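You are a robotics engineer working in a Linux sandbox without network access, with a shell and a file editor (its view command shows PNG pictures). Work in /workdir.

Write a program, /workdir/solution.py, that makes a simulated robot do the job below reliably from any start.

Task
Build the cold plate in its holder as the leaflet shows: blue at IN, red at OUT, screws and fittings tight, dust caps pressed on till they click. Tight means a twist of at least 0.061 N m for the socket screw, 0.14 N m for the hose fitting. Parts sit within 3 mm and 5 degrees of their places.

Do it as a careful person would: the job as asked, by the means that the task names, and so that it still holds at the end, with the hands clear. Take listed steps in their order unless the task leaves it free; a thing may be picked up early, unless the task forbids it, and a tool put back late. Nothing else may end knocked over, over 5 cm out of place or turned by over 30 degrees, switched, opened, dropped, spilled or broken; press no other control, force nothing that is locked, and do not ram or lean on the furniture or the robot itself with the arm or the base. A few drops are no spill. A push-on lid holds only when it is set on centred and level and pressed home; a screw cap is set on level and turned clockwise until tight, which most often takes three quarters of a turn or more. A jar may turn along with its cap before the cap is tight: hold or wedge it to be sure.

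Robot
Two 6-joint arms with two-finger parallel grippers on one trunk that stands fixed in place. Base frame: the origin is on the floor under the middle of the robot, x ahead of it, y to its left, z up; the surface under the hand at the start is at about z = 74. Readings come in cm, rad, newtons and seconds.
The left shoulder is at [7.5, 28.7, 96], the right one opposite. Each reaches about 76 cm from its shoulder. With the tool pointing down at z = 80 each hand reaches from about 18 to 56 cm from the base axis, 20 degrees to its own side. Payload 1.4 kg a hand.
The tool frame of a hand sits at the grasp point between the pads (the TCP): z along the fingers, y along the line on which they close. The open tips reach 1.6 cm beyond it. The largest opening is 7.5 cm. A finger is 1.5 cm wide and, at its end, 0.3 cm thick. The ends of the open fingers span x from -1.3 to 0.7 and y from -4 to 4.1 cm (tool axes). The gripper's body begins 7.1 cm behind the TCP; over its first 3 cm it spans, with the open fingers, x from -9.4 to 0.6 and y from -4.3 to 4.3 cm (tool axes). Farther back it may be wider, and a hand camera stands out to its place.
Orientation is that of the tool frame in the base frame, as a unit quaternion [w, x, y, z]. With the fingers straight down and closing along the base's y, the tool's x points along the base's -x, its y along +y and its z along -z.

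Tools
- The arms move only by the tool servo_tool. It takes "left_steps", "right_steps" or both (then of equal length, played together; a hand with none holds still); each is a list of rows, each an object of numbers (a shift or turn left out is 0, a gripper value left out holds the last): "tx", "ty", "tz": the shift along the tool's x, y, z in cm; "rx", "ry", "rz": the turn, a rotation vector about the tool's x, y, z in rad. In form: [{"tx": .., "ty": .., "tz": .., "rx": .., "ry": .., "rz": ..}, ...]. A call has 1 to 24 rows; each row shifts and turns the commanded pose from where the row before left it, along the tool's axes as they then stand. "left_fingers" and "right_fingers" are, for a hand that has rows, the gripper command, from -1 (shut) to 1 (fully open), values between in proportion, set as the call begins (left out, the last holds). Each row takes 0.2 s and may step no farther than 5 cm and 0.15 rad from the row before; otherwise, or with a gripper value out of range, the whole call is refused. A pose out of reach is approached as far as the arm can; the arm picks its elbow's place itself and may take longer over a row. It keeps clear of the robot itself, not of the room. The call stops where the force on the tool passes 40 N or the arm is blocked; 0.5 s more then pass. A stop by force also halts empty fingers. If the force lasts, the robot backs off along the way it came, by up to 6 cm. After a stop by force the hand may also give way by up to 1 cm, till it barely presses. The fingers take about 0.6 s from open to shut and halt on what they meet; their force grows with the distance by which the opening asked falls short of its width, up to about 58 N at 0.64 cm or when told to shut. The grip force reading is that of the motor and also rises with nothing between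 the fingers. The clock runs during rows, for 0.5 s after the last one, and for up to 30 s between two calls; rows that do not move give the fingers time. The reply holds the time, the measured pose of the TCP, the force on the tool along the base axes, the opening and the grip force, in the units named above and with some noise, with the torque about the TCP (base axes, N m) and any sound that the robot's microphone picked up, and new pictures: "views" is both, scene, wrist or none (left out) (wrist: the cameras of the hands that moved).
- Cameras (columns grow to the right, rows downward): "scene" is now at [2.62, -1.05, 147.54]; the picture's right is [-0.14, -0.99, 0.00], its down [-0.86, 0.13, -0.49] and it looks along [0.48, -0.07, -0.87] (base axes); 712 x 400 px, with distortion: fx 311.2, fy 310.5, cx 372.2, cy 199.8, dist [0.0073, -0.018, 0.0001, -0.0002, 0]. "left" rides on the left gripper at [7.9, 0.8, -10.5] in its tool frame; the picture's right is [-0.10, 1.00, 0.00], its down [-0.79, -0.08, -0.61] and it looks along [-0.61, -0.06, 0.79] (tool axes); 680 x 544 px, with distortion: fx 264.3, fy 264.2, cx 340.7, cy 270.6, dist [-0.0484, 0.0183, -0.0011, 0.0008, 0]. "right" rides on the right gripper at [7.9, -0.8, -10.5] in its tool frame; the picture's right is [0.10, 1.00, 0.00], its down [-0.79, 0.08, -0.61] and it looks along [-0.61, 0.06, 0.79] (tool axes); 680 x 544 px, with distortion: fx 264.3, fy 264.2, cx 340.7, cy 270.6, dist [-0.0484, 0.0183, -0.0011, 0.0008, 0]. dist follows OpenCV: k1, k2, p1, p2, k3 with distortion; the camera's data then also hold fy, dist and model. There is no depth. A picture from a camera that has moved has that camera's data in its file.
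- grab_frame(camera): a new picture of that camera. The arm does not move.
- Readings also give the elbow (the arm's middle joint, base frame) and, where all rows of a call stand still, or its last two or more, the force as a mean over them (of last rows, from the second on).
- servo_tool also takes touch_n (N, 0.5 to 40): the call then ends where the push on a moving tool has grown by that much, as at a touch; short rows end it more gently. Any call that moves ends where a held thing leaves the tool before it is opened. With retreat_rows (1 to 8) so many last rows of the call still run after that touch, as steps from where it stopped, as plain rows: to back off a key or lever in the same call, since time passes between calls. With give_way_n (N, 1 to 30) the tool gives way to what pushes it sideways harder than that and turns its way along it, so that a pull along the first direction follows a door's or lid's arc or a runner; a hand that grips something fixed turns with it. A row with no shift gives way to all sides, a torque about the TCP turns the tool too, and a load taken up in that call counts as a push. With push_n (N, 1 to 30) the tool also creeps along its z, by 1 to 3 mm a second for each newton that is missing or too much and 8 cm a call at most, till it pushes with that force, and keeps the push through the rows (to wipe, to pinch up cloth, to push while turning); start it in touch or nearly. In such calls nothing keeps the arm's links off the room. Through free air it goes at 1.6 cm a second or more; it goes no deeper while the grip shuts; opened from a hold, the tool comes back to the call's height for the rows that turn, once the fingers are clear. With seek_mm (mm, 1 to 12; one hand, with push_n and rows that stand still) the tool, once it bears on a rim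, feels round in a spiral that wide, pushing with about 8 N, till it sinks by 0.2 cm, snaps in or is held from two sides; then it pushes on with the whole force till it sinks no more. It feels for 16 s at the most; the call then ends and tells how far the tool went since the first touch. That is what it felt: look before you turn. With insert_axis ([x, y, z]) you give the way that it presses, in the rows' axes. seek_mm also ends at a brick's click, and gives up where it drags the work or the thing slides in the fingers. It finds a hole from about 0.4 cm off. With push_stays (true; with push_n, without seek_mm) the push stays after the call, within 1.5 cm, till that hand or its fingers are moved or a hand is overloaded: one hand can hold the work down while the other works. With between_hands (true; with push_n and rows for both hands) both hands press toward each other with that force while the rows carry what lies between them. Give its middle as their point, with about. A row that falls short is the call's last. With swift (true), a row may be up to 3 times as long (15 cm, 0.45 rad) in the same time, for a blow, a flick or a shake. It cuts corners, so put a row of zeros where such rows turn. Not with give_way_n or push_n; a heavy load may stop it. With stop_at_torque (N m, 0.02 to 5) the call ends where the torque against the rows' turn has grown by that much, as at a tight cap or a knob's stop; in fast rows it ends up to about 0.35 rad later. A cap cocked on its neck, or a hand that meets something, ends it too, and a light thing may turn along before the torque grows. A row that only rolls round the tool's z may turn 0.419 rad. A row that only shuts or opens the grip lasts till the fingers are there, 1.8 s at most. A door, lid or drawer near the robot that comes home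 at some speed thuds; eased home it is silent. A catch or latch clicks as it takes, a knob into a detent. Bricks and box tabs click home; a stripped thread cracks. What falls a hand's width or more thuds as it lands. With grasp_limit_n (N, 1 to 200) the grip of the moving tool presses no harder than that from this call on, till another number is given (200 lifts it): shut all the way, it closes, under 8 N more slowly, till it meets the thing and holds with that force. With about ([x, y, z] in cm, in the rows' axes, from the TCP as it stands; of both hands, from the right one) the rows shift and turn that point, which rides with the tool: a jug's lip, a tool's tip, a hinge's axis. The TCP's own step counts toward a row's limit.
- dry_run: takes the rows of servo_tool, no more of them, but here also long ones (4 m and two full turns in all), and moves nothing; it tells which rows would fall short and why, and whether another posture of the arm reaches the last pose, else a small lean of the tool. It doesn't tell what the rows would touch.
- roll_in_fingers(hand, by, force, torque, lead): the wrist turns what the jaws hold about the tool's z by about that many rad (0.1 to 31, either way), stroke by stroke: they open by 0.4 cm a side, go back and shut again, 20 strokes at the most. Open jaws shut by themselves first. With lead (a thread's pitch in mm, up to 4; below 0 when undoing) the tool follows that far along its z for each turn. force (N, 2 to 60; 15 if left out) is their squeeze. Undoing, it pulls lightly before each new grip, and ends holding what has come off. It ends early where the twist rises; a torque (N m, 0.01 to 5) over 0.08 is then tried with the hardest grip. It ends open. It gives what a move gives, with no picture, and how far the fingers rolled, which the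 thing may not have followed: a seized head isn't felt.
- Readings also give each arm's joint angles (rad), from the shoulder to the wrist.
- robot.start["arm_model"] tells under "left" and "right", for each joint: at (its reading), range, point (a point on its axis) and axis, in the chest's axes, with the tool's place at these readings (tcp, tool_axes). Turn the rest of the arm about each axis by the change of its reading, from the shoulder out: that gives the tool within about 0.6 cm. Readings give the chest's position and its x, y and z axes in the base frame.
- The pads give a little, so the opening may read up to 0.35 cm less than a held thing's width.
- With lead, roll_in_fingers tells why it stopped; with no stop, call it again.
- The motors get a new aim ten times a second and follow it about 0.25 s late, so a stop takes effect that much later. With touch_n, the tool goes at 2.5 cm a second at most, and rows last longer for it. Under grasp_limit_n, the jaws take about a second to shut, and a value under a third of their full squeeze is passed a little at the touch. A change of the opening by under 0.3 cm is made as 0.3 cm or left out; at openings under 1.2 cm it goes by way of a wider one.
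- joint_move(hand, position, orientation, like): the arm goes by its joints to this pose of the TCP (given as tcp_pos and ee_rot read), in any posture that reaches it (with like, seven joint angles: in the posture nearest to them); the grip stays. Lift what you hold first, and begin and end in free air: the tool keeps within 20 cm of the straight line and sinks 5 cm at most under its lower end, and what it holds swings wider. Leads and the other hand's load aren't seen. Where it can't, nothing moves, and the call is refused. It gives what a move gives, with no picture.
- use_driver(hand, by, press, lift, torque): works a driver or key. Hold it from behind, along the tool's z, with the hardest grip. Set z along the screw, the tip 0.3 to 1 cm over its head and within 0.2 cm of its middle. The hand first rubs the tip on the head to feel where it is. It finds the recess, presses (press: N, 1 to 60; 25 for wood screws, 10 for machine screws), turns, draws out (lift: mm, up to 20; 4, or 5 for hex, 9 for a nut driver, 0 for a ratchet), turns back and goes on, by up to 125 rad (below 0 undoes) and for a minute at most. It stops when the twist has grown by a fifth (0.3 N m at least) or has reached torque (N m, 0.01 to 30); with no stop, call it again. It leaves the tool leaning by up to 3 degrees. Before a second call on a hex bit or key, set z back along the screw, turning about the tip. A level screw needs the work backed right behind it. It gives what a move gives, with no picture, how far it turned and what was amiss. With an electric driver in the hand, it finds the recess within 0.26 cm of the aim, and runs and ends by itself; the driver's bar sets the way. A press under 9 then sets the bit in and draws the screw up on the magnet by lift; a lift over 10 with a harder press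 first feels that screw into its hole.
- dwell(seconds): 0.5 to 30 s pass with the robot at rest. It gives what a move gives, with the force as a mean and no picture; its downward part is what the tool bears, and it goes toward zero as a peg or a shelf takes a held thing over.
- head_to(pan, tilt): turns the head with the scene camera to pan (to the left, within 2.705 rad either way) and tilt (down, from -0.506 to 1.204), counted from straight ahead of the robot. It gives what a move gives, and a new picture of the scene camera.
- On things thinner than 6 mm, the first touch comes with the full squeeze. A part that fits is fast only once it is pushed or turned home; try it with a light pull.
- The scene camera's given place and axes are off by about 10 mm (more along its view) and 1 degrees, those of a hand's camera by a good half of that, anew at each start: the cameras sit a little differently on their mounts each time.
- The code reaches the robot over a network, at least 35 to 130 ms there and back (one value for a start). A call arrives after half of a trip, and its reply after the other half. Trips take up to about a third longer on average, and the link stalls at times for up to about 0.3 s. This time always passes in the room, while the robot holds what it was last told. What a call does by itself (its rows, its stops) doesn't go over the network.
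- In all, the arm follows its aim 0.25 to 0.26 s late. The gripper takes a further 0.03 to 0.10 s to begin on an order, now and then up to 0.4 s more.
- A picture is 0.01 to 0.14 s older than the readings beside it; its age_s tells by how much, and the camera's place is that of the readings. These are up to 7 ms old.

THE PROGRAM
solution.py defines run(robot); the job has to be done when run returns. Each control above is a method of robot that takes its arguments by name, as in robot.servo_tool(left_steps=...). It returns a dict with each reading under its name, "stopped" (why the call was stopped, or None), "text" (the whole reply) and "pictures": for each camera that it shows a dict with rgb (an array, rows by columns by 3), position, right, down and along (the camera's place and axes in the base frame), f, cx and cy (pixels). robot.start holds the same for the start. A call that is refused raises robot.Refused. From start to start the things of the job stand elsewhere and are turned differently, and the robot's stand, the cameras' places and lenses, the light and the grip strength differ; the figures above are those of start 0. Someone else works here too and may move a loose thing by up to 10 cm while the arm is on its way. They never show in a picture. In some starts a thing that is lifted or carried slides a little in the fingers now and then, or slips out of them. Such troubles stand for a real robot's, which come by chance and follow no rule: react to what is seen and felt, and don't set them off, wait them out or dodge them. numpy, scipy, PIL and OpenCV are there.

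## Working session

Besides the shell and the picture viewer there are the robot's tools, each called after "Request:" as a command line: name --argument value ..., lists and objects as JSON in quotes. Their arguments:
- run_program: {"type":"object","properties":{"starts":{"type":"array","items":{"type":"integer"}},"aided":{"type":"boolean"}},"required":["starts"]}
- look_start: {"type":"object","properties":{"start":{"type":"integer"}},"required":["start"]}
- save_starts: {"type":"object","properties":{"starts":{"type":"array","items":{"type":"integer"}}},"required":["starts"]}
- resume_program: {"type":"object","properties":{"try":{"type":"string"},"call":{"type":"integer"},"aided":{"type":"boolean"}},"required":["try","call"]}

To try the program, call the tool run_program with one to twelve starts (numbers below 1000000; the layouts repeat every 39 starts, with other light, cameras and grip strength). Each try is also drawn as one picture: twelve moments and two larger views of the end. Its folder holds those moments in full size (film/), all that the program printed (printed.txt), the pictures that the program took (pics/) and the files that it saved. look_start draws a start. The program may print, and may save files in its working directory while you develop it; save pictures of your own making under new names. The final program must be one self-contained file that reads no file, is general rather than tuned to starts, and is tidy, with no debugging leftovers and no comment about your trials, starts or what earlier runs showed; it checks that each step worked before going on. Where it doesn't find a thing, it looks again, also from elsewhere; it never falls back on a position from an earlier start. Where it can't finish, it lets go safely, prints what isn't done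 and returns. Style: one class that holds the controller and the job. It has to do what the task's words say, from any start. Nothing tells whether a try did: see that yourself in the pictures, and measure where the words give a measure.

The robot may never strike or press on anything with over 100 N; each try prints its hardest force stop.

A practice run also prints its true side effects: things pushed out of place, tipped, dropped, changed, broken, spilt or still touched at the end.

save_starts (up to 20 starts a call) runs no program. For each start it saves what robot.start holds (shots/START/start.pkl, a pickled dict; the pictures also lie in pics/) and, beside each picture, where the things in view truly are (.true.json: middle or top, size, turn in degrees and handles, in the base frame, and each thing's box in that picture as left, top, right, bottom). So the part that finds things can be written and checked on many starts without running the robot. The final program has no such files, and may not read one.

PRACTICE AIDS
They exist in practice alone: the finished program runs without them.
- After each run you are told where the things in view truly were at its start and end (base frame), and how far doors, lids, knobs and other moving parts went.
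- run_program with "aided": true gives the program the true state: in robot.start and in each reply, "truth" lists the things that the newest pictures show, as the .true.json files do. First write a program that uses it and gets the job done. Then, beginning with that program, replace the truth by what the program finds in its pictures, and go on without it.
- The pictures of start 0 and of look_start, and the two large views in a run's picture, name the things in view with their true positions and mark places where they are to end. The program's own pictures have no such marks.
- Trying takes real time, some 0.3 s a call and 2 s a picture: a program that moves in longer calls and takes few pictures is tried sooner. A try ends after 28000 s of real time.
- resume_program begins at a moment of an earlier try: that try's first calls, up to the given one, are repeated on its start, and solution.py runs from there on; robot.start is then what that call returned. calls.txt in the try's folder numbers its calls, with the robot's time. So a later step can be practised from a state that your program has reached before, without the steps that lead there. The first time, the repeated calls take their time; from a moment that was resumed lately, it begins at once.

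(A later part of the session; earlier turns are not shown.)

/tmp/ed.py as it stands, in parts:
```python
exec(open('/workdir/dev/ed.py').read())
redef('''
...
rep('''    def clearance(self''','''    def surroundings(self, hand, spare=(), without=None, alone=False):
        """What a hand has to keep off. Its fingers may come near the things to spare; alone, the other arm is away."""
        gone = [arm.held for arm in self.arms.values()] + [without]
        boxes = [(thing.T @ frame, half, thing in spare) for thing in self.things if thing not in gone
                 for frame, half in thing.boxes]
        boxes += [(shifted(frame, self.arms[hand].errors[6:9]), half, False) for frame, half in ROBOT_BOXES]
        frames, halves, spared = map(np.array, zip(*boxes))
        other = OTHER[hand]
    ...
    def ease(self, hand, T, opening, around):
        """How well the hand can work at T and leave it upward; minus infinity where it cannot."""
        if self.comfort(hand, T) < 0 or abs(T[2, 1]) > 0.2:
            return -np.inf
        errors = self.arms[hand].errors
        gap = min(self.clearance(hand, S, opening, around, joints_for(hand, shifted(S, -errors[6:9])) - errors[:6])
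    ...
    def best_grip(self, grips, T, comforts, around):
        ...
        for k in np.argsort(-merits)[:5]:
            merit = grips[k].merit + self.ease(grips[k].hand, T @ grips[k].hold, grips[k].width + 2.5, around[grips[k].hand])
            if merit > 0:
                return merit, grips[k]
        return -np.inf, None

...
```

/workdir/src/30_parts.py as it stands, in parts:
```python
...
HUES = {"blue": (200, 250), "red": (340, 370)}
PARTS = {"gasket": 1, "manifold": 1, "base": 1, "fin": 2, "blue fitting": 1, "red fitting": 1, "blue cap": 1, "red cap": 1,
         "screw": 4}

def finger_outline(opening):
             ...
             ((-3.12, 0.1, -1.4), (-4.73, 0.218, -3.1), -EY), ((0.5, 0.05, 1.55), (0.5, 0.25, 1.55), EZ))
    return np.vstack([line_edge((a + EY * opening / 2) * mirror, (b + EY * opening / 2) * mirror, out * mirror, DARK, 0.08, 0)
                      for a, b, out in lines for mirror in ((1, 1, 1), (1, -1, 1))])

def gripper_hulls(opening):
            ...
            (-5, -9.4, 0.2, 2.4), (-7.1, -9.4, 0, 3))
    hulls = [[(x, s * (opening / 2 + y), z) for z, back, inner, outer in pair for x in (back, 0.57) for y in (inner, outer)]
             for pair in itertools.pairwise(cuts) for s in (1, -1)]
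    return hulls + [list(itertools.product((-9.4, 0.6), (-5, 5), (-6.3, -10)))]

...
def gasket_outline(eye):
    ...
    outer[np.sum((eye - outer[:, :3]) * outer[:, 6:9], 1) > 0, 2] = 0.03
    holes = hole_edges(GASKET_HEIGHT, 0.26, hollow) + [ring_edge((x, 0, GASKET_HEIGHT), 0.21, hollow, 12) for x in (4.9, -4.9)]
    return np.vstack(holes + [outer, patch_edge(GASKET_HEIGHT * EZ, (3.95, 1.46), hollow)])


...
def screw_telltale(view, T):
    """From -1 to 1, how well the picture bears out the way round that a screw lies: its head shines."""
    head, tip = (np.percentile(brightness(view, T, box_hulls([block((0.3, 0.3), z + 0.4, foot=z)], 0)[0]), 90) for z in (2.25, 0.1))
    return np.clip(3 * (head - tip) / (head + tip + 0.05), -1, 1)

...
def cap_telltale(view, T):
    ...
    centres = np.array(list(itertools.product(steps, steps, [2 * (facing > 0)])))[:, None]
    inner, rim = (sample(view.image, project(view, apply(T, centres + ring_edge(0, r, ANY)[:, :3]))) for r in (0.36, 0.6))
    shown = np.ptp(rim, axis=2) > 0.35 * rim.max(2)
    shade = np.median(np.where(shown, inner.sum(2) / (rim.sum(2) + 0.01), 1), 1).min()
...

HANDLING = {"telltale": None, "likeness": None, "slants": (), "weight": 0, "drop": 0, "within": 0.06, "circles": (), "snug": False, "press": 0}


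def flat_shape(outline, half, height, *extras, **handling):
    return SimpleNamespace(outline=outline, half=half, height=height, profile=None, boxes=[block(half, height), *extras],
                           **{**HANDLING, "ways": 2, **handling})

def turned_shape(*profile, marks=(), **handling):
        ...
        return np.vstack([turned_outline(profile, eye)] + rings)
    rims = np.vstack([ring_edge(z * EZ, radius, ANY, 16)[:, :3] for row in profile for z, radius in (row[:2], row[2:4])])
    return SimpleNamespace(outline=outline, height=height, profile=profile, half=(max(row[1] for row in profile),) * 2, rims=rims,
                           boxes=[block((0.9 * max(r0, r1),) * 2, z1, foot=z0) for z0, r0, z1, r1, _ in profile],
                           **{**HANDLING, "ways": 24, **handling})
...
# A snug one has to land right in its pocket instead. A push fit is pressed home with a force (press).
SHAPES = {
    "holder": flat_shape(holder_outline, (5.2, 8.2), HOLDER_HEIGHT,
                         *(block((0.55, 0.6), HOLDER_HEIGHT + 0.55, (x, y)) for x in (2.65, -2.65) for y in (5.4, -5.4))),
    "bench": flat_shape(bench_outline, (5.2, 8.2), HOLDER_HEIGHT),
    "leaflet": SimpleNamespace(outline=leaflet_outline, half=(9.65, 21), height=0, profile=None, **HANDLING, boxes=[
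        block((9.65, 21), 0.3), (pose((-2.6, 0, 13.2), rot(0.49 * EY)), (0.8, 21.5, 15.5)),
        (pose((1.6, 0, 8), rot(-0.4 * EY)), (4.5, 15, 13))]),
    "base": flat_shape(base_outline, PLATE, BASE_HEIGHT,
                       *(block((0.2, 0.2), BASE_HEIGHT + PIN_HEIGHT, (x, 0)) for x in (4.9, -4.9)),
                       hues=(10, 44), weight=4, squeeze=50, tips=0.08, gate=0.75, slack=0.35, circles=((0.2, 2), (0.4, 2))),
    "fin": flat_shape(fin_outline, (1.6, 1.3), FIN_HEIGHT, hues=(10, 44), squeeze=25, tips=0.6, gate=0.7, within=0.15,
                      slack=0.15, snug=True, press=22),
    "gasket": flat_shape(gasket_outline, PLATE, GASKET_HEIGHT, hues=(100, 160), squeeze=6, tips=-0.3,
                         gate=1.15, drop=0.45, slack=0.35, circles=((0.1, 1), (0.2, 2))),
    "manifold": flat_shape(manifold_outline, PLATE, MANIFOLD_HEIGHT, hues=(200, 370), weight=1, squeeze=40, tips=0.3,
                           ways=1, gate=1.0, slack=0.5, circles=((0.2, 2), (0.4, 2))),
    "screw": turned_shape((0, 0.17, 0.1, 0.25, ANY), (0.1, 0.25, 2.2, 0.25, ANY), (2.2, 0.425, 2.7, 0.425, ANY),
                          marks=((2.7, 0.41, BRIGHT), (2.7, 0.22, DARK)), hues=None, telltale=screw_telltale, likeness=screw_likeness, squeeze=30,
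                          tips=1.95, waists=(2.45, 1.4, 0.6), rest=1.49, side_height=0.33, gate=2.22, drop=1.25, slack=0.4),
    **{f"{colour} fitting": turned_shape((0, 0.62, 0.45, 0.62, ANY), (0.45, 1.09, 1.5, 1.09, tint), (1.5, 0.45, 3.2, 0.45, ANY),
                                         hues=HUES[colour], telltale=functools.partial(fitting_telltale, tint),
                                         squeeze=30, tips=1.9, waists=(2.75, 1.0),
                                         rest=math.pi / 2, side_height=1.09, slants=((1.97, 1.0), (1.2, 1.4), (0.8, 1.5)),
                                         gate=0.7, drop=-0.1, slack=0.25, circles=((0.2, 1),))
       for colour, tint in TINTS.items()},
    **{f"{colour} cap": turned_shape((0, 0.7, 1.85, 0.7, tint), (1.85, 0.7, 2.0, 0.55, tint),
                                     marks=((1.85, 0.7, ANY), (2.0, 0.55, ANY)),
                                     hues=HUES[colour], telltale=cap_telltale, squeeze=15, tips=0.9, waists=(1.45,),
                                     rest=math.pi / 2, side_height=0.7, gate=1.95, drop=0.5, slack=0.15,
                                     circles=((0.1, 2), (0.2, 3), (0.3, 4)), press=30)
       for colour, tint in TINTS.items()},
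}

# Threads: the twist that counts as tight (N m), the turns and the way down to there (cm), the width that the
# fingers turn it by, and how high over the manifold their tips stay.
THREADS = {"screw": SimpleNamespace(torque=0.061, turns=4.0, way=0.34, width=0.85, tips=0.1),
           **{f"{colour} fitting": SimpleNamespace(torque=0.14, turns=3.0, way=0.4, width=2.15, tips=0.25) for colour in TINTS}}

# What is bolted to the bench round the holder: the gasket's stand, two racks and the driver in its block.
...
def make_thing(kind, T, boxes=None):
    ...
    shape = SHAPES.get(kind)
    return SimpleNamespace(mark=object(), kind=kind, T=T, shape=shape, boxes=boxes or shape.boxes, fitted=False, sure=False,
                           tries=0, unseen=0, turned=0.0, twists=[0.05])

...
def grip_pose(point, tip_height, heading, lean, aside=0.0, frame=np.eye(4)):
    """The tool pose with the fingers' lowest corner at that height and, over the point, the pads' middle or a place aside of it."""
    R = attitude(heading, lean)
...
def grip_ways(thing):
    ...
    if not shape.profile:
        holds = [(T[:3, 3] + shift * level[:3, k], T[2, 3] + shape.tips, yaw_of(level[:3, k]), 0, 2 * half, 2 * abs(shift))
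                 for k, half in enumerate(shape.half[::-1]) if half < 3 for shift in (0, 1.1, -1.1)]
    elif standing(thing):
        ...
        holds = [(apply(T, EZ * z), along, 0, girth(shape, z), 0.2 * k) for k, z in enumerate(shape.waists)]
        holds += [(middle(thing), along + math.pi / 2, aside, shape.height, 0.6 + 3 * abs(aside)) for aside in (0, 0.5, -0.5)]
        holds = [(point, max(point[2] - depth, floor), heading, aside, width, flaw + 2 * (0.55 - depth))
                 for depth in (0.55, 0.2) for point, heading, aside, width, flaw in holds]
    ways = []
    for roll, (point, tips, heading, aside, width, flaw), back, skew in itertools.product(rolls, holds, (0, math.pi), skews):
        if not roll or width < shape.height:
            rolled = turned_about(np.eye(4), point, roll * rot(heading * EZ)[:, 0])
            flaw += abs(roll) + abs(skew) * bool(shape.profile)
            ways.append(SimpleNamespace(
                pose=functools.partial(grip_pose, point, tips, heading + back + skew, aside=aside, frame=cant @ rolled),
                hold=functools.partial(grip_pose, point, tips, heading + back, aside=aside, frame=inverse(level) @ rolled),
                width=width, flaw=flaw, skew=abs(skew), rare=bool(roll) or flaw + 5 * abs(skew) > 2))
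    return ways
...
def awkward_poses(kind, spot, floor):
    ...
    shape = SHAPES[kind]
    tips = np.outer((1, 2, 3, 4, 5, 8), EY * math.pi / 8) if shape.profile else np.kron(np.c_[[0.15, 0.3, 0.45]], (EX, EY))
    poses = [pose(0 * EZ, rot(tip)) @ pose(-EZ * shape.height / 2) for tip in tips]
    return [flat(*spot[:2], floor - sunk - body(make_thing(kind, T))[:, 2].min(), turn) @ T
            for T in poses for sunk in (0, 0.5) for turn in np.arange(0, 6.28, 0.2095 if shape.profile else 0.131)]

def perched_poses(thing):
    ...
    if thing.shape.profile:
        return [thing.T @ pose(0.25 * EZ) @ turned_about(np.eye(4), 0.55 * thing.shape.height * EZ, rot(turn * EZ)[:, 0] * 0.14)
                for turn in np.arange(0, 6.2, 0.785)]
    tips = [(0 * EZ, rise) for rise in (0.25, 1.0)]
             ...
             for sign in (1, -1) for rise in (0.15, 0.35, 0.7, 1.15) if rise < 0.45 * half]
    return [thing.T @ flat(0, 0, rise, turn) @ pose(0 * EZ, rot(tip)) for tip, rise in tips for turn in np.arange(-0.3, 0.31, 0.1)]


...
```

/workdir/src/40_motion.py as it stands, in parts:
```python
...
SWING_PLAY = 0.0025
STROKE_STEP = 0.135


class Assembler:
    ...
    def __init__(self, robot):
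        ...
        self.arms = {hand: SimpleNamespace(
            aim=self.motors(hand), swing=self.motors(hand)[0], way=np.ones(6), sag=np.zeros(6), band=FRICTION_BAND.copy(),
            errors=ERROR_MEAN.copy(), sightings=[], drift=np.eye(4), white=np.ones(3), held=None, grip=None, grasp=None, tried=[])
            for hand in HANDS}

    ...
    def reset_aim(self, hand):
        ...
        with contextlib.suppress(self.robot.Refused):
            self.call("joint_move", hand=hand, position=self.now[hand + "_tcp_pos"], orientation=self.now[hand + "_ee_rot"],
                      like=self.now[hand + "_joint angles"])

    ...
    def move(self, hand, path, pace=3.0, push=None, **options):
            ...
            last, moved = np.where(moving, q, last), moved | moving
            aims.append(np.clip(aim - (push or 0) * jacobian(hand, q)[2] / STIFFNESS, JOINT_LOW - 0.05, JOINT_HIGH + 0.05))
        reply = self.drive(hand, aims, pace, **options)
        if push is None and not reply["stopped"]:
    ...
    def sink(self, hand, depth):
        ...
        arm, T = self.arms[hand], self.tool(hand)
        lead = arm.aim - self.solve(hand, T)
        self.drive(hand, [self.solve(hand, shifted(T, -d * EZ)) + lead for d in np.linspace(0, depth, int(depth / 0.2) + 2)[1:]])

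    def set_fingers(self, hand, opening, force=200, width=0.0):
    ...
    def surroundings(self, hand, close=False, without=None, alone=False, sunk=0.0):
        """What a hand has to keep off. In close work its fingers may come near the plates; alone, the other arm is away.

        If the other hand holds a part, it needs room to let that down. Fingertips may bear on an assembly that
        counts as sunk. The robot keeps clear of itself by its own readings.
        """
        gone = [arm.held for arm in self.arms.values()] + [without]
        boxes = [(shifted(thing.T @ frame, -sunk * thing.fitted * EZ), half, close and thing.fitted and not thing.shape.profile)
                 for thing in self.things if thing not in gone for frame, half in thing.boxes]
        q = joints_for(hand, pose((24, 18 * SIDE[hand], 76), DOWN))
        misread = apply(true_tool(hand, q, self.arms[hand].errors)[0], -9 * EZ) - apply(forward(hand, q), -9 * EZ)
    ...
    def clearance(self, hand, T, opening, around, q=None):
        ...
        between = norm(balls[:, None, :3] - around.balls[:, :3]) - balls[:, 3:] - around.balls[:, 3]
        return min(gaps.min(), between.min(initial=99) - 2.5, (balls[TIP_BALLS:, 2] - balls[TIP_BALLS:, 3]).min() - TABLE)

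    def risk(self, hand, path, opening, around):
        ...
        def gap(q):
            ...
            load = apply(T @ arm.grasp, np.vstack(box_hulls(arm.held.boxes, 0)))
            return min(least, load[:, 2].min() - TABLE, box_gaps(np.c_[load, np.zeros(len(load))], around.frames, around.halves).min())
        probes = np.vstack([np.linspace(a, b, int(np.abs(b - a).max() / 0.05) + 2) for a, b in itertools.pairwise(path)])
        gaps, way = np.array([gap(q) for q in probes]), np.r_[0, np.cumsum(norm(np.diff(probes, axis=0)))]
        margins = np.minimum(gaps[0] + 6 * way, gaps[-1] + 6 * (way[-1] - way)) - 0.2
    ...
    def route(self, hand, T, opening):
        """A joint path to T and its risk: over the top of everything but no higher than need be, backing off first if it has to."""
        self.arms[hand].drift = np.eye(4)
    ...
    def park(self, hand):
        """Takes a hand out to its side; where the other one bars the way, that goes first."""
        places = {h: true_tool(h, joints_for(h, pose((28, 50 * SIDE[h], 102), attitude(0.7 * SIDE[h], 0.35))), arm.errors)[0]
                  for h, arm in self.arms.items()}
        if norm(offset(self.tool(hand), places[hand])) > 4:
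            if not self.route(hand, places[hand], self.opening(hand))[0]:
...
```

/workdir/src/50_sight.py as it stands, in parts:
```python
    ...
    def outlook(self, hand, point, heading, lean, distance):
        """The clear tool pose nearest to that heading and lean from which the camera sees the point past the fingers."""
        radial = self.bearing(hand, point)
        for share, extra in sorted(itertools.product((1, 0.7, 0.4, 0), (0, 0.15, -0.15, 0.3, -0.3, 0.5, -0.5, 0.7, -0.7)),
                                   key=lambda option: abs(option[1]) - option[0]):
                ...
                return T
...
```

```bash
cd /workdir; cat > /tmp/tidy.py <<'EOF'
exec(open('/workdir/dev/ed.py').read())
R=[]
def r(a,b): rep(a,b)
r('''PARTS = {"gasket": 1, "manifold": 1, "base": 1, "fin": 2, "blue fitting": 1, "red fitting": 1, "blue cap": 1, "red cap": 1,
         "screw": 4}''','''PARTS = {"gasket": 1, "manifold": 1, "base": 1, "fin": 2, "blue fitting": 1, "red fitting": 1,
         "blue cap": 1, "red cap": 1, "screw": 4}''')
r('''    return np.vstack([line_edge((a + EY * opening / 2) * mirror, (b + EY * opening / 2) * mirror, out * mirror, DARK, 0.08, 0)
''','''    spread = EY * opening / 2
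    return np.vstack([line_edge((a + spread) * mirror, (b + spread) * mirror, out * mirror, DARK, 0.08, 0)
''')
r('''    hulls = [[(x, s * (opening / 2 + y), z) for z, back, inner, outer in pair for x in (back, 0.57) for y in (inner, outer)]
''','''    hulls = [[(x, s * (opening / 2 + y), z)
              for z, back, inner, outer in pair for x in (back, 0.57) for y in (inner, outer)]
''')
r('''    holes = hole_edges(GASKET_HEIGHT, 0.26, hollow) + [ring_edge((x, 0, GASKET_HEIGHT), 0.21, hollow, 12) for x in (4.9, -4.9)]
''','''    holes = hole_edges(GASKET_HEIGHT, 0.26, hollow)
    holes += [ring_edge((x, 0, GASKET_HEIGHT), 0.21, hollow, 12) for x in (4.9, -4.9)]
''')
r('''    head, tip = (np.percentile(brightness(view, T, box_hulls([block((0.3, 0.3), z + 0.4, foot=z)], 0)[0]), 90) for z in (2.25, 0.1))
''','''    ends = box_hulls([block((0.3, 0.3), z + 0.4, foot=z) for z in (2.25, 0.1)], 0)
    head, tip = (np.percentile(brightness(view, T, points), 90) for points in ends)
''')
r('''    inner, rim = (sample(view.image, project(view, apply(T, centres + ring_edge(0, r, ANY)[:, :3]))) for r in (0.36, 0.6))
''','''    rings = [centres + ring_edge(0, radius, ANY)[:, :3] for radius in (0.36, 0.6)]
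    inner, rim = (sample(view.image, project(view, apply(T, ring))) for ring in rings)
''')
r('''HANDLING = {"telltale": None, "likeness": None, "slants": (), "weight": 0, "drop": 0, "within": 0.06, "circles": (), "snug": False, "press": 0}''',
'''HANDLING = {"telltale": None, "likeness": None, "slants": (), "weight": 0, "drop": 0, "within": 0.06, "circles": (),
            "snug": False, "press": 0}''')
r('''    return SimpleNamespace(outline=outline, half=half, height=height, profile=None, boxes=[block(half, height), *extras],
                           **{**HANDLING, "ways": 2, **handling})''','''    return SimpleNamespace(outline=outline, half=half, height=height, profile=None,
                           boxes=[block(half, height), *extras], **{**HANDLING, "ways": 2, **handling})''')
r('''    rims = np.vstack([ring_edge(z * EZ, radius, ANY, 16)[:, :3] for row in profile for z, radius in (row[:2], row[2:4])])
    return SimpleNamespace(outline=outline, height=height, profile=profile, half=(max(row[1] for row in profile),) * 2, rims=rims,
''','''
    rims = [ring_edge(z * EZ, radius, ANY, 16)[:, :3] for row in profile for z, radius in (row[:2], row[2:4])]
    return SimpleNamespace(outline=outline, height=height, profile=profile, rims=np.vstack(rims),
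                           half=(max(row[1] for row in profile),) * 2,
''')
s=open('/workdir/src/30_parts.py').read()
a=s.index('SHAPES = {');b=s.index('# Threads: the twist')
s=s[:a]+'''SHAPES = {
    "holder": flat_shape(
        holder_outline, (5.2, 8.2), HOLDER_HEIGHT,
        *(block((0.55, 0.6), HOLDER_HEIGHT + 0.55, (x, y)) for x in (2.65, -2.65) for y in (5.4, -5.4))),
    "bench": flat_shape(bench_outline, (5.2, 8.2), HOLDER_HEIGHT),
    "leaflet": SimpleNamespace(
        outline=leaflet_outline, half=(9.65, 21), height=0, profile=None, **HANDLING,
        boxes=[block((9.65, 21), 0.3), (pose((-2.6, 0, 13.2), rot(0.49 * EY)), (0.8, 21.5, 15.5)),
               (pose((1.6, 0, 8), rot(-0.4 * EY)), (4.5, 15, 13))]),
    "base": flat_shape(
        base_outline, PLATE, BASE_HEIGHT, *(block((0.2, 0.2), BASE_HEIGHT + PIN_HEIGHT, (x, 0)) for x in (4.9, -4.9)),
        hues=(10, 44), weight=4, squeeze=50, tips=0.08, gate=0.75, slack=0.35, circles=((0.2, 2), (0.4, 2))),
    "fin": flat_shape(
        fin_outline, (1.6, 1.3), FIN_HEIGHT,
        hues=(10, 44), squeeze=25, tips=0.6, gate=0.7, within=0.15, slack=0.15, snug=True, press=22),
    "gasket": flat_shape(
        gasket_outline, PLATE, GASKET_HEIGHT,
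        hues=(100, 160), squeeze=6, tips=-0.3, gate=1.15, drop=0.45, slack=0.35, circles=((0.1, 1), (0.2, 2))),
    "manifold": flat_shape(
        manifold_outline, PLATE, MANIFOLD_HEIGHT,
        hues=(200, 370), weight=1, squeeze=40, tips=0.3, ways=1, gate=1.0, slack=0.5, circles=((0.2, 2), (0.4, 2))),
    "screw": turned_shape(
        (0, 0.17, 0.1, 0.25, ANY), (0.1, 0.25, 2.2, 0.25, ANY), (2.2, 0.425, 2.7, 0.425, ANY),
        marks=((2.7, 0.41, BRIGHT), (2.7, 0.22, DARK)), hues=None, telltale=screw_telltale, likeness=screw_likeness,
        squeeze=30, tips=1.95, waists=(2.45, 1.4, 0.6), rest=1.49, side_height=0.33, gate=2.22, drop=1.25, slack=0.4),
    **{f"{colour} fitting": turned_shape(
        (0, 0.62, 0.45, 0.62, ANY), (0.45, 1.09, 1.5, 1.09, tint), (1.5, 0.45, 3.2, 0.45, ANY),
        hues=HUES[colour], telltale=functools.partial(fitting_telltale, tint), squeeze=30, tips=1.9,
        waists=(2.75, 1.0), rest=math.pi / 2, side_height=1.09, slants=((1.97, 1.0), (1.2, 1.4), (0.8, 1.5)),
        gate=0.7, drop=-0.1, slack=0.25, circles=((0.2, 1),)) for colour, tint in TINTS.items()},
    **{f"{colour} cap": turned_shape(
        (0, 0.7, 1.85, 0.7, tint), (1.85, 0.7, 2.0, 0.55, tint),
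        marks=((1.85, 0.7, ANY), (2.0, 0.55, ANY)), hues=HUES[colour], telltale=cap_telltale, squeeze=15, tips=0.9,
        waists=(1.45,), rest=math.pi / 2, side_height=0.7, gate=1.95, drop=0.5, slack=0.15,
        circles=((0.1, 2), (0.2, 3), (0.3, 4)), press=30) for colour, tint in TINTS.items()},
}

'''+s[b:]
open('/workdir/src/30_parts.py','w').write(s)
r('''width=2.15, tips=0.25) for colour in TINTS}}''','''width=2.15, tips=0.25)
              for colour in TINTS}}''')
r('''    return SimpleNamespace(mark=object(), kind=kind, T=T, shape=shape, boxes=boxes or shape.boxes, fitted=False, sure=False,
                           tries=0,''','''    return SimpleNamespace(mark=object(), kind=kind, T=T, shape=shape, boxes=boxes or shape.boxes, fitted=False,
                           sure=False, tries=0,''')
r('''"""The tool pose with the fingers' lowest corner at that height and, over the point, the pads' middle or a place aside of it."""''',
'''"""The tool pose with the fingers' lowest corner at that height and the pads' middle over the point, or aside."""''')
r('''        holds = [(T[:3, 3] + shift * level[:3, k], T[2, 3] + shape.tips, yaw_of(level[:3, k]), 0, 2 * half, 2 * abs(shift))
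                 for k''','''        tips = T[2, 3] + shape.tips
        holds = [(T[:3, 3] + shift * level[:3, k], tips, yaw_of(level[:3, k]), 0, 2 * half, 2 * abs(shift))
                 for k''')
r('''0.6 + 3 * abs(aside)) for aside in (0, 0.5, -0.5)]''','''0.6 + 3 * abs(aside))
                  for aside in (0, 0.5, -0.5)]''')
r('''    for roll, (point, tips, heading, aside, width, flaw), back, skew in itertools.product(rolls, holds, (0, math.pi), skews):
''','''    for roll, hold, back, skew in itertools.product(rolls, holds, (0, math.pi), skews):
        point, tips, heading, aside, width, flaw = hold
''')
r('''            ways.append(SimpleNamespace(
                pose=functools.partial(grip_pose, point, tips, heading + back + skew, aside=aside, frame=cant @ rolled),
                hold=functools.partial(grip_pose, point, tips, heading + back, aside=aside, frame=inverse(level) @ rolled),
''','''            grip = functools.partial(grip_pose, point, tips, aside=aside)
            ways.append(SimpleNamespace(
                pose=functools.partial(grip, heading + back + skew, frame=cant @ rolled),
                hold=functools.partial(grip, heading + back, frame=inverse(level) @ rolled),
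''')
r('''    tips = np.outer((1, 2, 3, 4, 5, 8), EY * math.pi / 8) if shape.profile else np.kron(np.c_[[0.15, 0.3, 0.45]], (EX, EY))
''','''    if shape.profile:
        tips, step = np.outer((1, 2, 3, 4, 5, 8), EY * math.pi / 8), 0.2095
    else:
        tips, step = np.kron(np.c_[[0.15, 0.3, 0.45]], (EX, EY)), 0.131
''')
r('''for turn in np.arange(0, 6.28, 0.2095 if shape.profile else 0.131)]''','''for turn in np.arange(0, 6.28, step)]''')
r('''        return [thing.T @ pose(0.25 * EZ) @ turned_about(np.eye(4), 0.55 * thing.shape.height * EZ, rot(turn * EZ)[:, 0] * 0.14)
''','''        pivot = 0.55 * thing.shape.height * EZ
        return [thing.T @ pose(0.25 * EZ) @ turned_about(np.eye(4), pivot, rot(turn * EZ)[:, 0] * 0.14)
''')
r('''@ pose(0 * EZ, rot(tip)) for tip, rise in tips for turn''','''@ pose(0 * EZ, rot(tip))
            for tip, rise in tips for turn''')
r('''            aim=self.motors(hand), swing=self.motors(hand)[0], way=np.ones(6), sag=np.zeros(6), band=FRICTION_BAND.copy(),
            errors=ERROR_MEAN.copy(), sightings=[], drift=np.eye(4), white=np.ones(3), held=None, grip=None, grasp=None, tried=[])
            for hand in HANDS}''','''            aim=self.motors(hand), swing=self.motors(hand)[0], way=np.ones(6), sag=np.zeros(6),
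            band=FRICTION_BAND.copy(), errors=ERROR_MEAN.copy(), sightings=[], drift=np.eye(4), white=np.ones(3),
            held=None, grip=None, grasp=None, tried=[]) for hand in HANDS}''')
r('''position=self.now[hand + "_tcp_pos"], orientation=self.now[hand + "_ee_rot"],
                      like=''','''position=self.now[hand + "_tcp_pos"],
                      orientation=self.now[hand + "_ee_rot"], like=''')
r('''            aims.append(np.clip(aim - (push or 0) * jacobian(hand, q)[2] / STIFFNESS, JOINT_LOW - 0.05, JOINT_HIGH + 0.05))
''','''            wound = aim - (push or 0) * jacobian(hand, q)[2] / STIFFNESS
            aims.append(np.clip(wound, JOINT_LOW - 0.05, JOINT_HIGH + 0.05))
''')
r('''        lead = arm.aim - self.solve(hand, T)
        self.drive(hand, [self.solve(hand, shifted(T, -d * EZ)) + lead for d in np.linspace(0, depth, int(depth / 0.2) + 2)[1:]])
''','''        lead, depths = arm.aim - self.solve(hand, T), np.linspace(0, depth, int(depth / 0.2) + 2)[1:]
        self.drive(hand, [self.solve(hand, shifted(T, -d * EZ)) + lead for d in depths])
''')
r('''        """What a hand has to keep off. In close work its fingers may come near the plates; alone, the other arm is away.

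        If the other hand holds a part, it needs room to let that down. Fingertips may bear on an assembly that
        counts as sunk. The robot keeps clear of itself by its own readings.
''','''        """What a hand has to keep off.

        In close work its fingers may come near the plates; alone, the other arm is away. If the other hand holds
        a part, it needs room to let that down. Fingertips may bear on an assembly that counts as sunk. The robot
        keeps clear of itself by its own readings.
''')
r('''half, close and thing.fitted and not thing.shape.profile)
''','''half,
                  close and thing.fitted and not thing.shape.profile)
''')
r('''        return min(gaps.min(), between.min(initial=99) - 2.5, (balls[TIP_BALLS:, 2] - balls[TIP_BALLS:, 3]).min() - TABLE)
''','''        lowest = (balls[TIP_BALLS:, 2] - balls[TIP_BALLS:, 3]).min()
        return min(gaps.min(), between.min(initial=99) - 2.5, lowest - TABLE)
''')
r('''            return min(least, load[:, 2].min() - TABLE, box_gaps(np.c_[load, np.zeros(len(load))], around.frames, around.halves).min())
        probes = np.vstack([np.linspace(a, b, int(np.abs(b - a).max() / 0.05) + 2) for a, b in itertools.pairwise(path)])
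''','''            load_gaps = box_gaps(np.c_[load, np.zeros(len(load))], around.frames, around.halves)
            return min(least, load[:, 2].min() - TABLE, load_gaps.min())

        probes = np.vstack([np.linspace(a, b, int(np.abs(b - a).max() / 0.05) + 2)
                            for a, b in itertools.pairwise(path)])
''')
r('''"""A joint path to T and its risk: over the top of everything but no higher than need be, backing off first if it has to."""''',
'''"""A joint path to T and its risk: over everything but no higher than need be, backing off first if it must."""''')
r('''        places = {h: true_tool(h, joints_for(h, pose((28, 50 * SIDE[h], 102), attitude(0.7 * SIDE[h], 0.35))), arm.errors)[0]
                  for h, arm in self.arms.items()}
''','''        places = {h: true_tool(h, joints_for(h, PARKED[h]), arm.errors)[0] for h, arm in self.arms.items()}
''')
r('''STROKE_STEP = 0.135
''','''STROKE_STEP = 0.135
PARKED = {hand: pose((28, 50 * side, 102), attitude(0.7 * side, 0.35)) for hand, side in SIDE.items()}
''')
r('''"""The clear tool pose nearest to that heading and lean from which the camera sees the point past the fingers."""
        radial = self.bearing(hand, point)
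        for share, extra in sorted(itertools.product((1, 0.7, 0.4, 0), (0, 0.15, -0.15, 0.3, -0.3, 0.5, -0.5, 0.7, -0.7)),
                                   key=lambda option: abs(option[1]) - option[0]):
            T = pose(point, attitude(radial + share * wrap(heading - radial), lean + extra)) @ pose((-2.5, 0, -distance))
''','''"""The clear tool pose nearest to that heading and lean from which the camera sees the point."""
        radial = self.bearing(hand, point)
        options = itertools.product((1, 0.7, 0.4, 0), (0, 0.15, -0.15, 0.3, -0.3, 0.5, -0.5, 0.7, -0.7))
        for share, extra in sorted(options, key=lambda option: abs(option[1]) - option[0]):
            R = attitude(radial + share * wrap(heading - radial), lean + extra)
            T = pose(point, R) @ pose((-2.5, 0, -distance))
''')
r('''"""Takes a hand's camera to where it sees the point, along the line of sight that wish rates best; tells if it could."""''',
'''"""Takes a hand's camera to see the point along the line of sight that wish rates best; tells if it could."""''')
r('''        sights, poses = zip(*((attitude(heading, lean) @ unit((*ray, 1)) * distance * stretch, pose(point, attitude(heading, lean)))
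                              for heading, lean, ray, stretch in options))''','''        sights, poses = zip(*((attitude(heading, lean) @ unit((*ray, 1)) * distance * stretch,
                               pose(point, attitude(heading, lean))) for heading, lean, ray, stretch in options))''')
r('''        radii, barred = around.balls[:, 3] + np.where(np.arange(len(around.balls)) < FINGER_BALLS, 0.1, 0.8), []
''','''        radii = around.balls[:, 3] + np.where(np.arange(len(around.balls)) < FINGER_BALLS, 0.1, 0.8)
        ring, barred = ring_edge(point + 0.2 * EZ, 0.6, ANY, 6)[:, :3], []
''')
r('''obstructed(point - sights[k], ring_edge(point + 0.2 * EZ, 0.6, ANY, 6)[:, :3], boxes)''','''obstructed(point - sights[k], ring, boxes)''')
r('''"""Brings a hand's camera to see the other's load past its fingers and across its line of sight; tells if it could."""''',
'''"""Brings a hand's camera to see the other's load, past the fingers and from aside; tells if it could."""''')
r('''            x, _, z = (load + out * ((other.grip.width / 2 - load[..., 1:2] * np.sign(out[:, 1:2])) / (np.abs(out[:, 1:2]) + 0.01))).T
''','''            to_pad = (other.grip.width / 2 - load[..., 1:2] * np.sign(out[:, 1:2])) / (np.abs(out[:, 1:2]) + 0.01)
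            x, _, z = (load + out * to_pad).T
''')
r('''np.maximum(rays[:, 2] + 0.5, 0)
        return self.vantage''','''np.maximum(rays[:, 2] + 0.5, 0)

        return self.vantage''')
r('''        for turn, lean, distance, aside in ((0, 0.3, 19, 0), (0.3, 0.1, 14, 12), (1.2, 0.5, 13, 0), (0.4, 0.85, 14, 0),
                                            (-0.6, 0.8, 14, 0), (-1.2, 0.4, 13, 0), (-0.3, 0.4, 12, -6), (0, 0.5, 11, 0)):
''','''        stances = ((0, 0.3, 19, 0), (0.3, 0.1, 14, 12), (1.2, 0.5, 13, 0), (0.4, 0.85, 14, 0),
                   (-0.6, 0.8, 14, 0), (-1.2, 0.4, 13, 0), (-0.3, 0.4, 12, -6), (0, 0.5, 11, 0))
        for turn, lean, distance, aside in stances:
''')
r('''(14, 8, 4, 2, 2)) for T in guesses[:2]]''','''(14, 8, 4, 2, 2))
                    for T in guesses[:2]]''')
r('''        guesses = sweep(view, [pose(view.T[:3, 2] * depth) for depth in np.arange(-1.5, 1.6, 0.3)], lambda eye: edges, 2.2)
        fits = [fit_pose([view], T, lambda eye: edges, (1, 1, 1, 0.02, 0.02, 0.02), (14, 8, 4, 2, 2)) for _, T in guesses[:4]]
''','''        guesses = [pose(view.T[:3, 2] * depth) for depth in np.arange(-1.5, 1.6, 0.3)]
        fits = [fit_pose([view], T, lambda eye: edges, (1, 1, 1, 0.02, 0.02, 0.02), (14, 8, 4, 2, 2))
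                for _, T in sweep(view, guesses, lambda eye: edges, 2.2)[:4]]
''')
r('''        """The outline of the things, in the first one's frame, less what other things hide; a lifted one shows against any colour."""''',
'''        """The outline of the things, in the first one's frame, less what other things hide.

        A turned part in the fingers may show against any colour.
        """''')
r('''            return np.vstack(found)
        return edges_from''','''            return np.vstack(found)

        return edges_from''')
r('''"""Puts a view right by the holder and its topmost plate, and with it the arm's place, unless it is of a point elsewhere."""''',
'''"""Puts a view and its arm right by the holder and the topmost plate, unless it is of a point elsewhere."""''')
r('''            fit = max(fit, fit_pose([view], guess, outline, np.multiply(spread, 2), (12, 8, 4, 2, 2)), key=lambda fit: fit.score)
''','''            farther = fit_pose([view], guess, outline, np.multiply(spread, 2), (12, 8, 4, 2, 2))
            fit = max(fit, farther, key=lambda fit: fit.score)
''')
r('''        It can slide and turn only in the plane of the pads, and counts as slid if that betters the score by more than doubt.
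        One view tells little about depth, so it changes the grasp only where the part has plainly slid.
''','''        It can slide and turn only in the plane of the pads, and counts as slid if that betters the score by more
        than doubt. One view tells little about depth, so it changes the grasp only where the part has plainly slid.
''')
r('''            fits = [best_fit(views, [flat(x, y, TABLE, turn) for turn in (0, 0.05, -0.05)], SHAPES["bench"], 7, (2, 2, 0.1), level)
                    for x in (36, 47, 58) for y in (-18, -6, 6, 18)]
''','''            fits = [best_fit(views, guesses, SHAPES["bench"], 7, (2, 2, 0.1), level) for guesses in places]
''')
r('''        level = np.eye(6)[:, (0, 1, 5)]
''','''        level = np.eye(6)[:, (0, 1, 5)]
        places = [[flat(x, y, TABLE, turn) for turn in (0, 0.05, -0.05)] for x in (36, 47, 58) for y in (-18, -6, 6, 18)]
'''.replace(' for x in (36','\n                  for x in (36'))
r('''            self.things.append(make_thing("leaflet", flat(*on_level(views[0].T[:3, 3], T[:3, 3], TABLE), yaw_of(T[:3, 0]))))
''','''            foot = on_level(views[0].T[:3, 3], T[:3, 3], TABLE)
            self.things.append(make_thing("leaflet", flat(*foot, yaw_of(T[:3, 0]))))
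''')
r('''"""For each point: how much the view shows the colour of such a part there, and if no known thing explains it."""''',
'''"""For each point: how much of such a part's colour the view shows, and if no known thing explains it."""''')
r('''        self.survey(views, apply(T, list(itertools.product(np.arange(-5.25, 6, 1.5), np.arange(-8.25, 9, 1.5), [0]))) if views else ())
''','''        nooks = apply(T, list(itertools.product(np.arange(-5.25, 6, 1.5), np.arange(-8.25, 9, 1.5), [0])))
        self.survey(views, nooks if views else ())
''')
redef('''    def close_views(self, thing, guesses=None, slope=1.0):
        """Two views of a thing from the nearer hand, looking down by that sine; the second toward one of its ends."""
        centre, reach = middle(thing), thing.shape.half[0]
        hand, centre[2] = nearer_hand(centre), max(centre[2], self.floor(centre))

        def from_above(rays):
            return -2 * np.abs(rays[:, 2] + slope) / slope ** 2

        def from_aside(rays):
            return (4 * np.minimum(norm(rays - first), 0.6 / slope) - np.abs(rays[:, 2] + slope)
                    + 2 * np.minimum(np.abs(rays @ axis), 0.55))

        self.park(OTHER[hand])
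        if not self.vantage(hand, centre, from_above, 15.5 + 0.7 * reach, thing):
            return []
        views = [self.anchor(hand, self.look(hand), centre)]
        first = unit(centre - views[0].T[:3, 3])
        axis = (self.match(thing, views, guesses, 1.5, RESTING) if guesses else thing).T[:3, 2]
        if self.vantage(hand, centre, from_aside, 16 + reach, thing):
            views.append(self.anchor(hand, self.look(hand), centre))
        return views
''')
r('''            fit.score *= min(5 * max(np.mean(np.multiply(*self.traces("screw", view, body(seen)))) for view in views), 1.4)
''','''            traces = max(np.mean(np.multiply(*self.traces("screw", view, body(seen)))) for view in views)
            fit.score *= min(5 * traces, 1.4)
''')
r('''"""Notes that such a part has been sought or tried in vain there, and is to be believed only above that score."""''',
'''"""Notes that such a part was sought or tried in vain there, and is to be believed only above that score."""''')
r('''"""The loose parts of a kind, each measured where it lies now. One that has gone is sought nearby, then all over."""''',
'''"""The loose parts of a kind, each measured where it lies. One that has gone is sought near, then all over."""''')
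r('''                self.survey([view for hand in HANDS for view in self.overview(hand, self.beat(hand) + shift * EX, distance)])
''','''                self.survey([view for hand in HANDS
                             for view in self.overview(hand, self.beat(hand) + shift * EX, distance)])
''')
r('''        return sorted((thing for thing in self.assembly() if thing.shape.half == PLATE), key=lambda thing: thing.T[2, 3])
''','''        plates = [thing for thing in self.assembly() if thing.shape.half == PLATE]
        return sorted(plates, key=lambda thing: thing.T[2, 3])
''')
r('''        """How well the hand can work at T and leave it upward; minus infinity where it cannot. Only round a plate may the jaws slope."""''',
'''        """How well the hand can work at T and leave it upward; minus infinity where it cannot.

        Only round a plate may the jaws slope much.
        """''')
r('''        return self.comfort(hand, T) + 2.5 * math.sqrt(min(gap, 1.2)) - min(10 * abs(T[2, 1]), 2) if gap > 0.1 else -np.inf
''','''        if gap <= 0.1:
            return -np.inf
        return self.comfort(hand, T) + 2.5 * math.sqrt(min(gap, 1.2)) - min(10 * abs(T[2, 1]), 2)
''')
r('''lean=lean, hold=hold, width=way.width,
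                                                       opening=opening,''','''lean=lean, hold=hold,
                                                       width=way.width, opening=opening,''')
r('''"""Poses on the table's free parts before and beside the holder, each in many directions, at the base frame's height."""''',
'''"""Poses, at height zero and in many directions, over the table's free parts before and beside the holder."""''')
r('''            places = places[(box_gaps(balls, around.frames, around.halves).min(0) > 0) & (balls[:, 0] - width > x - 18.5)]
''','''            clear = box_gaps(balls, around.frames, around.halves).min(0) > 0
            places = places[clear & (balls[:, 0] - width > x - 18.5)]
''')
r('''            merit = grips[k].merit + self.ease(grips[k].hand, T @ grips[k].hold, grips[k].width + 2.5, around[grips[k].hand])
            if merit > 0:
                return merit, grips[k]
''','''            grip = grips[k]
            merit = grip.merit + self.ease(grip.hand, T @ grip.hold, grip.width + 2.5, around[grip.hand])
            if merit > 0:
                return merit, grip
''')
r('''            legs = [sorted(starts, key=lambda grip: -grip.merit)[:60]] + ([self.grips(make_thing(thing.kind, rest), at_goal, goals)] if onward else [])
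''','''            legs = [sorted(starts, key=lambda grip: -grip.merit)[:60]]
            if onward:
                legs.append(self.grips(make_thing(thing.kind, rest), at_goal, goals))
''')
r('''        around = {hand: self.surroundings(hand, False, thing, True, sunk=0.1 if thing.shape.profile else 0.6) for hand in HANDS}
''','''        sunk = 0.1 if thing.shape.profile else 0.6
        around = {hand: self.surroundings(hand, False, thing, True, sunk) for hand in HANDS}
''')
r('''            arm.held, arm.grip, arm.grasp, grip.origin = thing, grip, inverse(self.tool(hand)) @ thing.T, T @ inverse(grip.hold)
''','''            arm.held, arm.grip, arm.grasp = thing, grip, inverse(self.tool(hand)) @ thing.T
            grip.origin = T @ inverse(grip.hold)
''')
r('''            if attempt and norm(offset(self.tool(hand) @ arm.grasp, hover) * (1, 1, 0.2, 1, 1, span)) < within * (1.1 + 0.2 * attempt):
''','''            miss = norm(offset(self.tool(hand) @ arm.grasp, hover) * (1, 1, 0.2, 1, 1, span))
            if attempt and miss < within * (1.1 + 0.2 * attempt):
''')
r('''"""Tells if the hand holds a fitting so deep in a port that its thread may have taken; it must not be pulled then."""''',
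'''"""Tells if the hand holds a fitting so deep in a port that its thread may have taken, and must not pull it."""''')
r('''"""Sets a snug part down lightly, again and again with a bettered aim, until it lands in its pocket; tells if it has."""''',
'''"""Sets a snug part down lightly, each time with a better aim, till it lands in its pocket; tells if it has."""''')
r('''"""Counts the part in if it is seen to sit in one of the seats. A push fit that stands proud is first pressed again."""''',
'''"""Counts the part in if it is seen to sit in a seat. A push fit that stands proud is first pressed again."""''')
r('''            poses = [grip_pose(point, tips, self.bearing(hand, point) + turn, lean) for turn in STROKE_STEP * np.arange(11, -12, -1)]
''','''            headings = self.bearing(hand, point) + STROKE_STEP * np.arange(11, -12, -1)
            poses = [grip_pose(point, tips, heading, lean) for heading in headings]
''')
r('''                    options.append((len(run) - 12 * abs(lean - 0.2) + 3 * self.comfort(hand, np.array(run)).mean(), hand, run))
''','''                    merit = len(run) - 12 * abs(lean - 0.2) + 3 * self.comfort(hand, np.array(run)).mean()
                    options.append((merit, hand, run))
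''')
r('''"""Turns a screw or a fitting down with the fingertips, the last of the way in short steps, until it twice feels tight."""''',
'''"""Turns a screw or a fitting down with the fingertips, at last in short steps, till it twice feels tight."""''')
r('''            if self.tool(hand)[2, 3] < TABLE + 9:
                if not arm.held:
                    self.set_fingers(hand, self.opening(hand) + 0.6)
                self.move(hand, [self.raised(hand, self.tool(hand), self.tool(hand)[2, 3] + rise) for rise in (1, 2, 3)], push=0)
''','''            if self.tool(hand)[2, 3] < TABLE + 9:
                if not arm.held:
                    self.set_fingers(hand, self.opening(hand) + 0.6)
                T = self.tool(hand)
                self.move(hand, [self.raised(hand, T, T[2, 3] + rise) for rise in (1, 2, 3)], push=0)
''')
r('''"""Moves a loose thing on toward a seat, or with none to a free part of the table; tells if there was a way to try."""''',
'''"""Moves a loose thing toward a seat, or with none to a free part of the table; tells if there was a way."""''')
r('''"""Looks well at a plate that is in doubt. If it has left its seat, it is mounted again, and later what stood in it."""''',
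'''"""Looks well at a plate in doubt. If it has left its seat it is mounted again, and later what stood in it."""''')
r('''            return shown.mean() ** 2 * sight[2] / norm(sight) ** 2
''','''            return shown.mean() ** 2 * sight[2] / norm(sight) ** 2

''')
EOF
python /tmp/tidy.py; awk 'length>120{print FILENAME":"FNR":"$0}' src/*.py; python dev/build.py
```

```text
built 2184 lines
```

```bash
cd /workdir; cat > /tmp/cmp.py <<'EOF'
import ast,glob,difflib
def norm(d):
    s=''.join(open(f).read() for f in sorted(glob.glob(d+'/*.py')));t=ast.parse(s)
    for n in ast.walk(t):
        if isinstance(n,(ast.FunctionDef,ast.ClassDef)) and ast.get_docstring(n): n.body=n.body[1:]
    return [l.strip() for l in ast.unparse(t).split('\n') if l.strip()]
for l in difflib.unified_diff(norm('/tmp/src_bak12'),norm('/workdir/src'),n=0,lineterm=''):
    if l[0]=='+': print(l[:170])
EOF
python /tmp/cmp.py | wc -l; python /tmp/cmp.py | grep -c SHAPES.=; cat dev/reg.py | head -30; cat dev/pl.py | head -30; cat dev/o2.py | head -40
```

```text
88
0
__name__='x';exec(open('/workdir/dev/ins.py').read())
L=[I for p in sys.argv[2].split(',') for I in inspections(p) if re.search(sys.argv[1],I.kind) and I.ok and I.td<.8 and I.tilt is not None]
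L=L[::int(sys.argv[3])];print(len(L),flush=True);bad=0;sg=[]
for I in L:
    vs=[V(I.run,n) for n in I.vs];s=world(vs[-1]);t=make_thing(I.kind,I.T)
    s.things=[x for x in s.things if not(x.kind==I.kind and norm(middle(x)-middle(t))<2)]
    for x in s.things:x.fitted=x.kind=='holder'
    f=Assembler.examine(s,t,vs,[I.T]);ang=np.degrees(np.arccos(np.clip(f.T[:3,2]@I.T[:3,2],-1,1)));sg.append(f.sign)
    if ang>20 or f.sign<.05: bad+=1;print(I.run,I.n,I.kind,f'old {I.score} new {f.score:.2f} sign {f.sign:.2f} ang {ang:.0f} tilt {I.tilt}',flush=True)
print('done',bad,np.percentile(sg,[5,25,50,75]))
exec(open('/workdir/dev/o2.py').read())
import json
def world(n,seed=0):
    rng=np.random.default_rng(n+100*seed);seen={}
    for c in ['scene','right','left']:
        for t in json.load(open(f'/workdir/shots/{n}/pics/000_{c}.true.json'))['things']: seen[(t['name'],tuple(t.get('centre',t.get('top',[]))))]=t
    tt=[t for t in seen.values() if 'centre' in t]
    for t in tt:
        if t['name']=='socket screw' or (seed and t['name'] in('dust cap','hose fitting')): t['yaw']=rng.uniform(-180,180)
    s=Dev(SimpleNamespace(start=pickle.load(open(f'/workdir/shots/{n}/start.pkl','rb'))));s.say=lambda *a:None
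    s.from_truth(tt)
    s.things=[t for t in s.things if t.shape or t.boxes is FIXTURES]
    s.things.append(make_thing('leaflet',s.holder.T@flat(21,-22.5,0,np.pi)))
    s.things+=[make_thing('leaflet',flat(*t['centre'][:2],74,rad(t['yaw']+90))) for t in tt if 'leaflet' in t['name']][:1]
    for a in s.arms.values(): a.errors[:6]=rng.normal(size=6)*[.008,.008,.008,.035,.035,.035]
    return s
def jobs(s):
    seat=s.holder.T@flat(0,0,.8,-np.pi/2);two=(0,np.pi);many=np.arange(0,6.28,.262)
    yield 'base',[seat@flat(0,0,0,y) for y in two]
    for x in(2.1,-2.1): yield 'fin',[seat@flat(x,0,.5,y) for y in two]
    yield 'gasket',[seat@flat(0,0,.75,y) for y in two]
    yield 'manifold',[seat@flat(0,0,.95,0)]
    for x,y in SCREW_HOLES: yield 'screw',[seat@flat(x,y,2.55-1.85,a) for a in many]
    for x in(2.4,-2.4): yield 'blue fitting',[seat@flat(x,0,2.5,a) for a in many]
    for x in(2.4,-2.4): yield 'blue cap',[seat@flat(x,0,3.6,a) for a in many]
if __name__=='__main__':
  for n in eval(sys.argv[1]):
    s=world(n,int(sys.argv[2]));out=[];t0=time.time()
    for k,goals in jobs(s):
        ts=[t for t in s.things if t.kind==k and not t.fitted]
# offline helpers v2
import sys,glob,pickle,os,time
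_o=open('/workdir/dev/off.py').read()
for _f in sorted(glob.glob('/workdir/src/*.py'))+['/workdir/dev/dev.py']: globals().setdefault('_s',[]).append(open(_f).read())
exec(''.join(_s))
exec(_o[_o.index('def proj'):].replace("exec(open('/workdir/src/20_vision.py').read())",''))
def lv(f):
    d=pickle.load(open(f,'rb'));rgb=cv2.imdecode(d['png'],1)
    v=make_view(dict(rgb=rgb,f=d['f'][0],fy=d['f'][1],cx=d['c'][0],cy=d['c'][1],dist=d['dist']),d['T']);vars(v).update(d);v.rgb=rgb;v.hidden=cv2.imdecode(d['mask'],0)
    if 'white' not in d and 'things' in d:
        th=[make_thing(k,T,FIXTURES if k=='fixtures' else None) for k,T in d['things']];w=SimpleNamespace(holder=th[0],things=th);w.boxes=lambda:Assembler.boxes(w)
        v.white=Assembler.table_colour(w,v,np.ones(3))
    return v
def vfiles(run): return sorted(glob.glob(f'/workdir/runs/{run}/v/*.pkl'),key=lambda f:(os.path.dirname(f),int(os.path.basename(f)[:-4])))
def meta(f): return pickle.load(open(f,'rb'))
def label(im,t): cv2.putText(im,str(t),(2,12),0,.42,(255,0,255));return im
def survey_files(d): return [f"{d}/v/{l.split(']')[0][1:]}.pkl" for l in open(d+'/o.txt') if 'SURVEY' in l]
def crop(v,c,r=2.2,px=300,things=(),gamma=.75):
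    """square crop of +-r cm round world point c, with outlines [(kind,T)]"""
    u=project(v,np.array(c));h=r*v.f[0]/((c-v.T[:3,3])@v.T[:3,2]);sc=px/2/h
    M=np.array([[sc,0,px/2-sc*u[0]],[0,sc,px/2-sc*u[1]]]);im=cv2.warpAffine(v.rgb[...,::-1],M,(px,px),flags=cv2.INTER_CUBIC);im=(255*(im/255.)**gamma).astype(np.uint8)
    for k,T in things:
        e=SHAPES[k].outline(apply(inverse(T),v.T[:3,3]));uv=project(v,apply(T,e[:,:3]));_,s,cc,seen=measure_edges(v,T,e,2)
        good=np.zeros(len(e),int);good[seen]=1+((np.abs(s)<.8)&(cc>.04))
        for p,g in zip(uv,good): cv2.circle(im,tuple(int(x) for x in np.clip(M@np.r_[p,1],-999,999)*16),14,[(255,255,0),(255,0,255),(0,255,0)][g],-1,cv2.LINE_AA,4)
    return im
def V(run,n): return lv(f'/workdir/runs/{run}/v/{n}.pkl')
def offline(run,ck,n=None):
    """Dev at a checkpoint, with the readings of call n"""
    import re,ast
    global CUR
    CUR=s=Dev(SimpleNamespace(start=pickle.load(open('/workdir/shots/0/start.pkl','rb'))));s.say=lambda *a:None
    s.restore(f'/workdir/runs/{run}/ck_{ck}.pkl')
    for l in open(f'/workdir/runs/{run}/t.txt'):
        if int(l[1:l.index(']')])>(n or ck):break
        for k,x in re.findall(r'\| ((?:left|right)_[^:]*): ([^|]*)',l):
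            try:s.now[k]=ast.literal_eval(x.strip())
            except Exception:pass
    return s
print=_print
```

```bash
cd /workdir; (timeout 100 python dev/pl.py '[26,19]' 0 2>&1 | tail -6 | cut -c1-400) & (timeout 100 python dev/reg.py 'screw|cap' '053*' 12 2>&1 | tail -8 | cut -c1-200); wait; python dev/build.py; cp solution.py dev/clean_054.py; rm -rf dev/src_054; cp -r src dev/src_054; ls runs | tail -5; ls runs/$(ls runs | tail -1) | head -20; df -h /workdir | tail -1
```

```text
11
053_start264 94 red cap old 0.9 new 0.79 sign 0.00 ang 1 tilt 90
done 1 [0.14 0.39 0.54 0.78]
26 [38.  3.] BffGMSSS>SF>FCC 24s
19 [38.  8.] BffGMS>SSS>F>F>C>C 33s
built 2184 lines
053_start240
053_start252
053_start255
053_start256
053_start264
calls.txt
ck_1016.pkl
ck_1055.pkl
ck_1090.pkl
ck_165.pkl
ck_210.pkl
ck_274.pkl
ck_311.pkl
ck_350.pkl
ck_37.pkl
ck_413.pkl
ck_453.pkl
ck_505.pkl
ck_546.pkl
ck_614.pkl
ck_673.pkl
ck_737.pkl
ck_805.pkl
ck_845.pkl
ck_896.pkl
/dev/vda        252G  9.8G   72G  12% /
```

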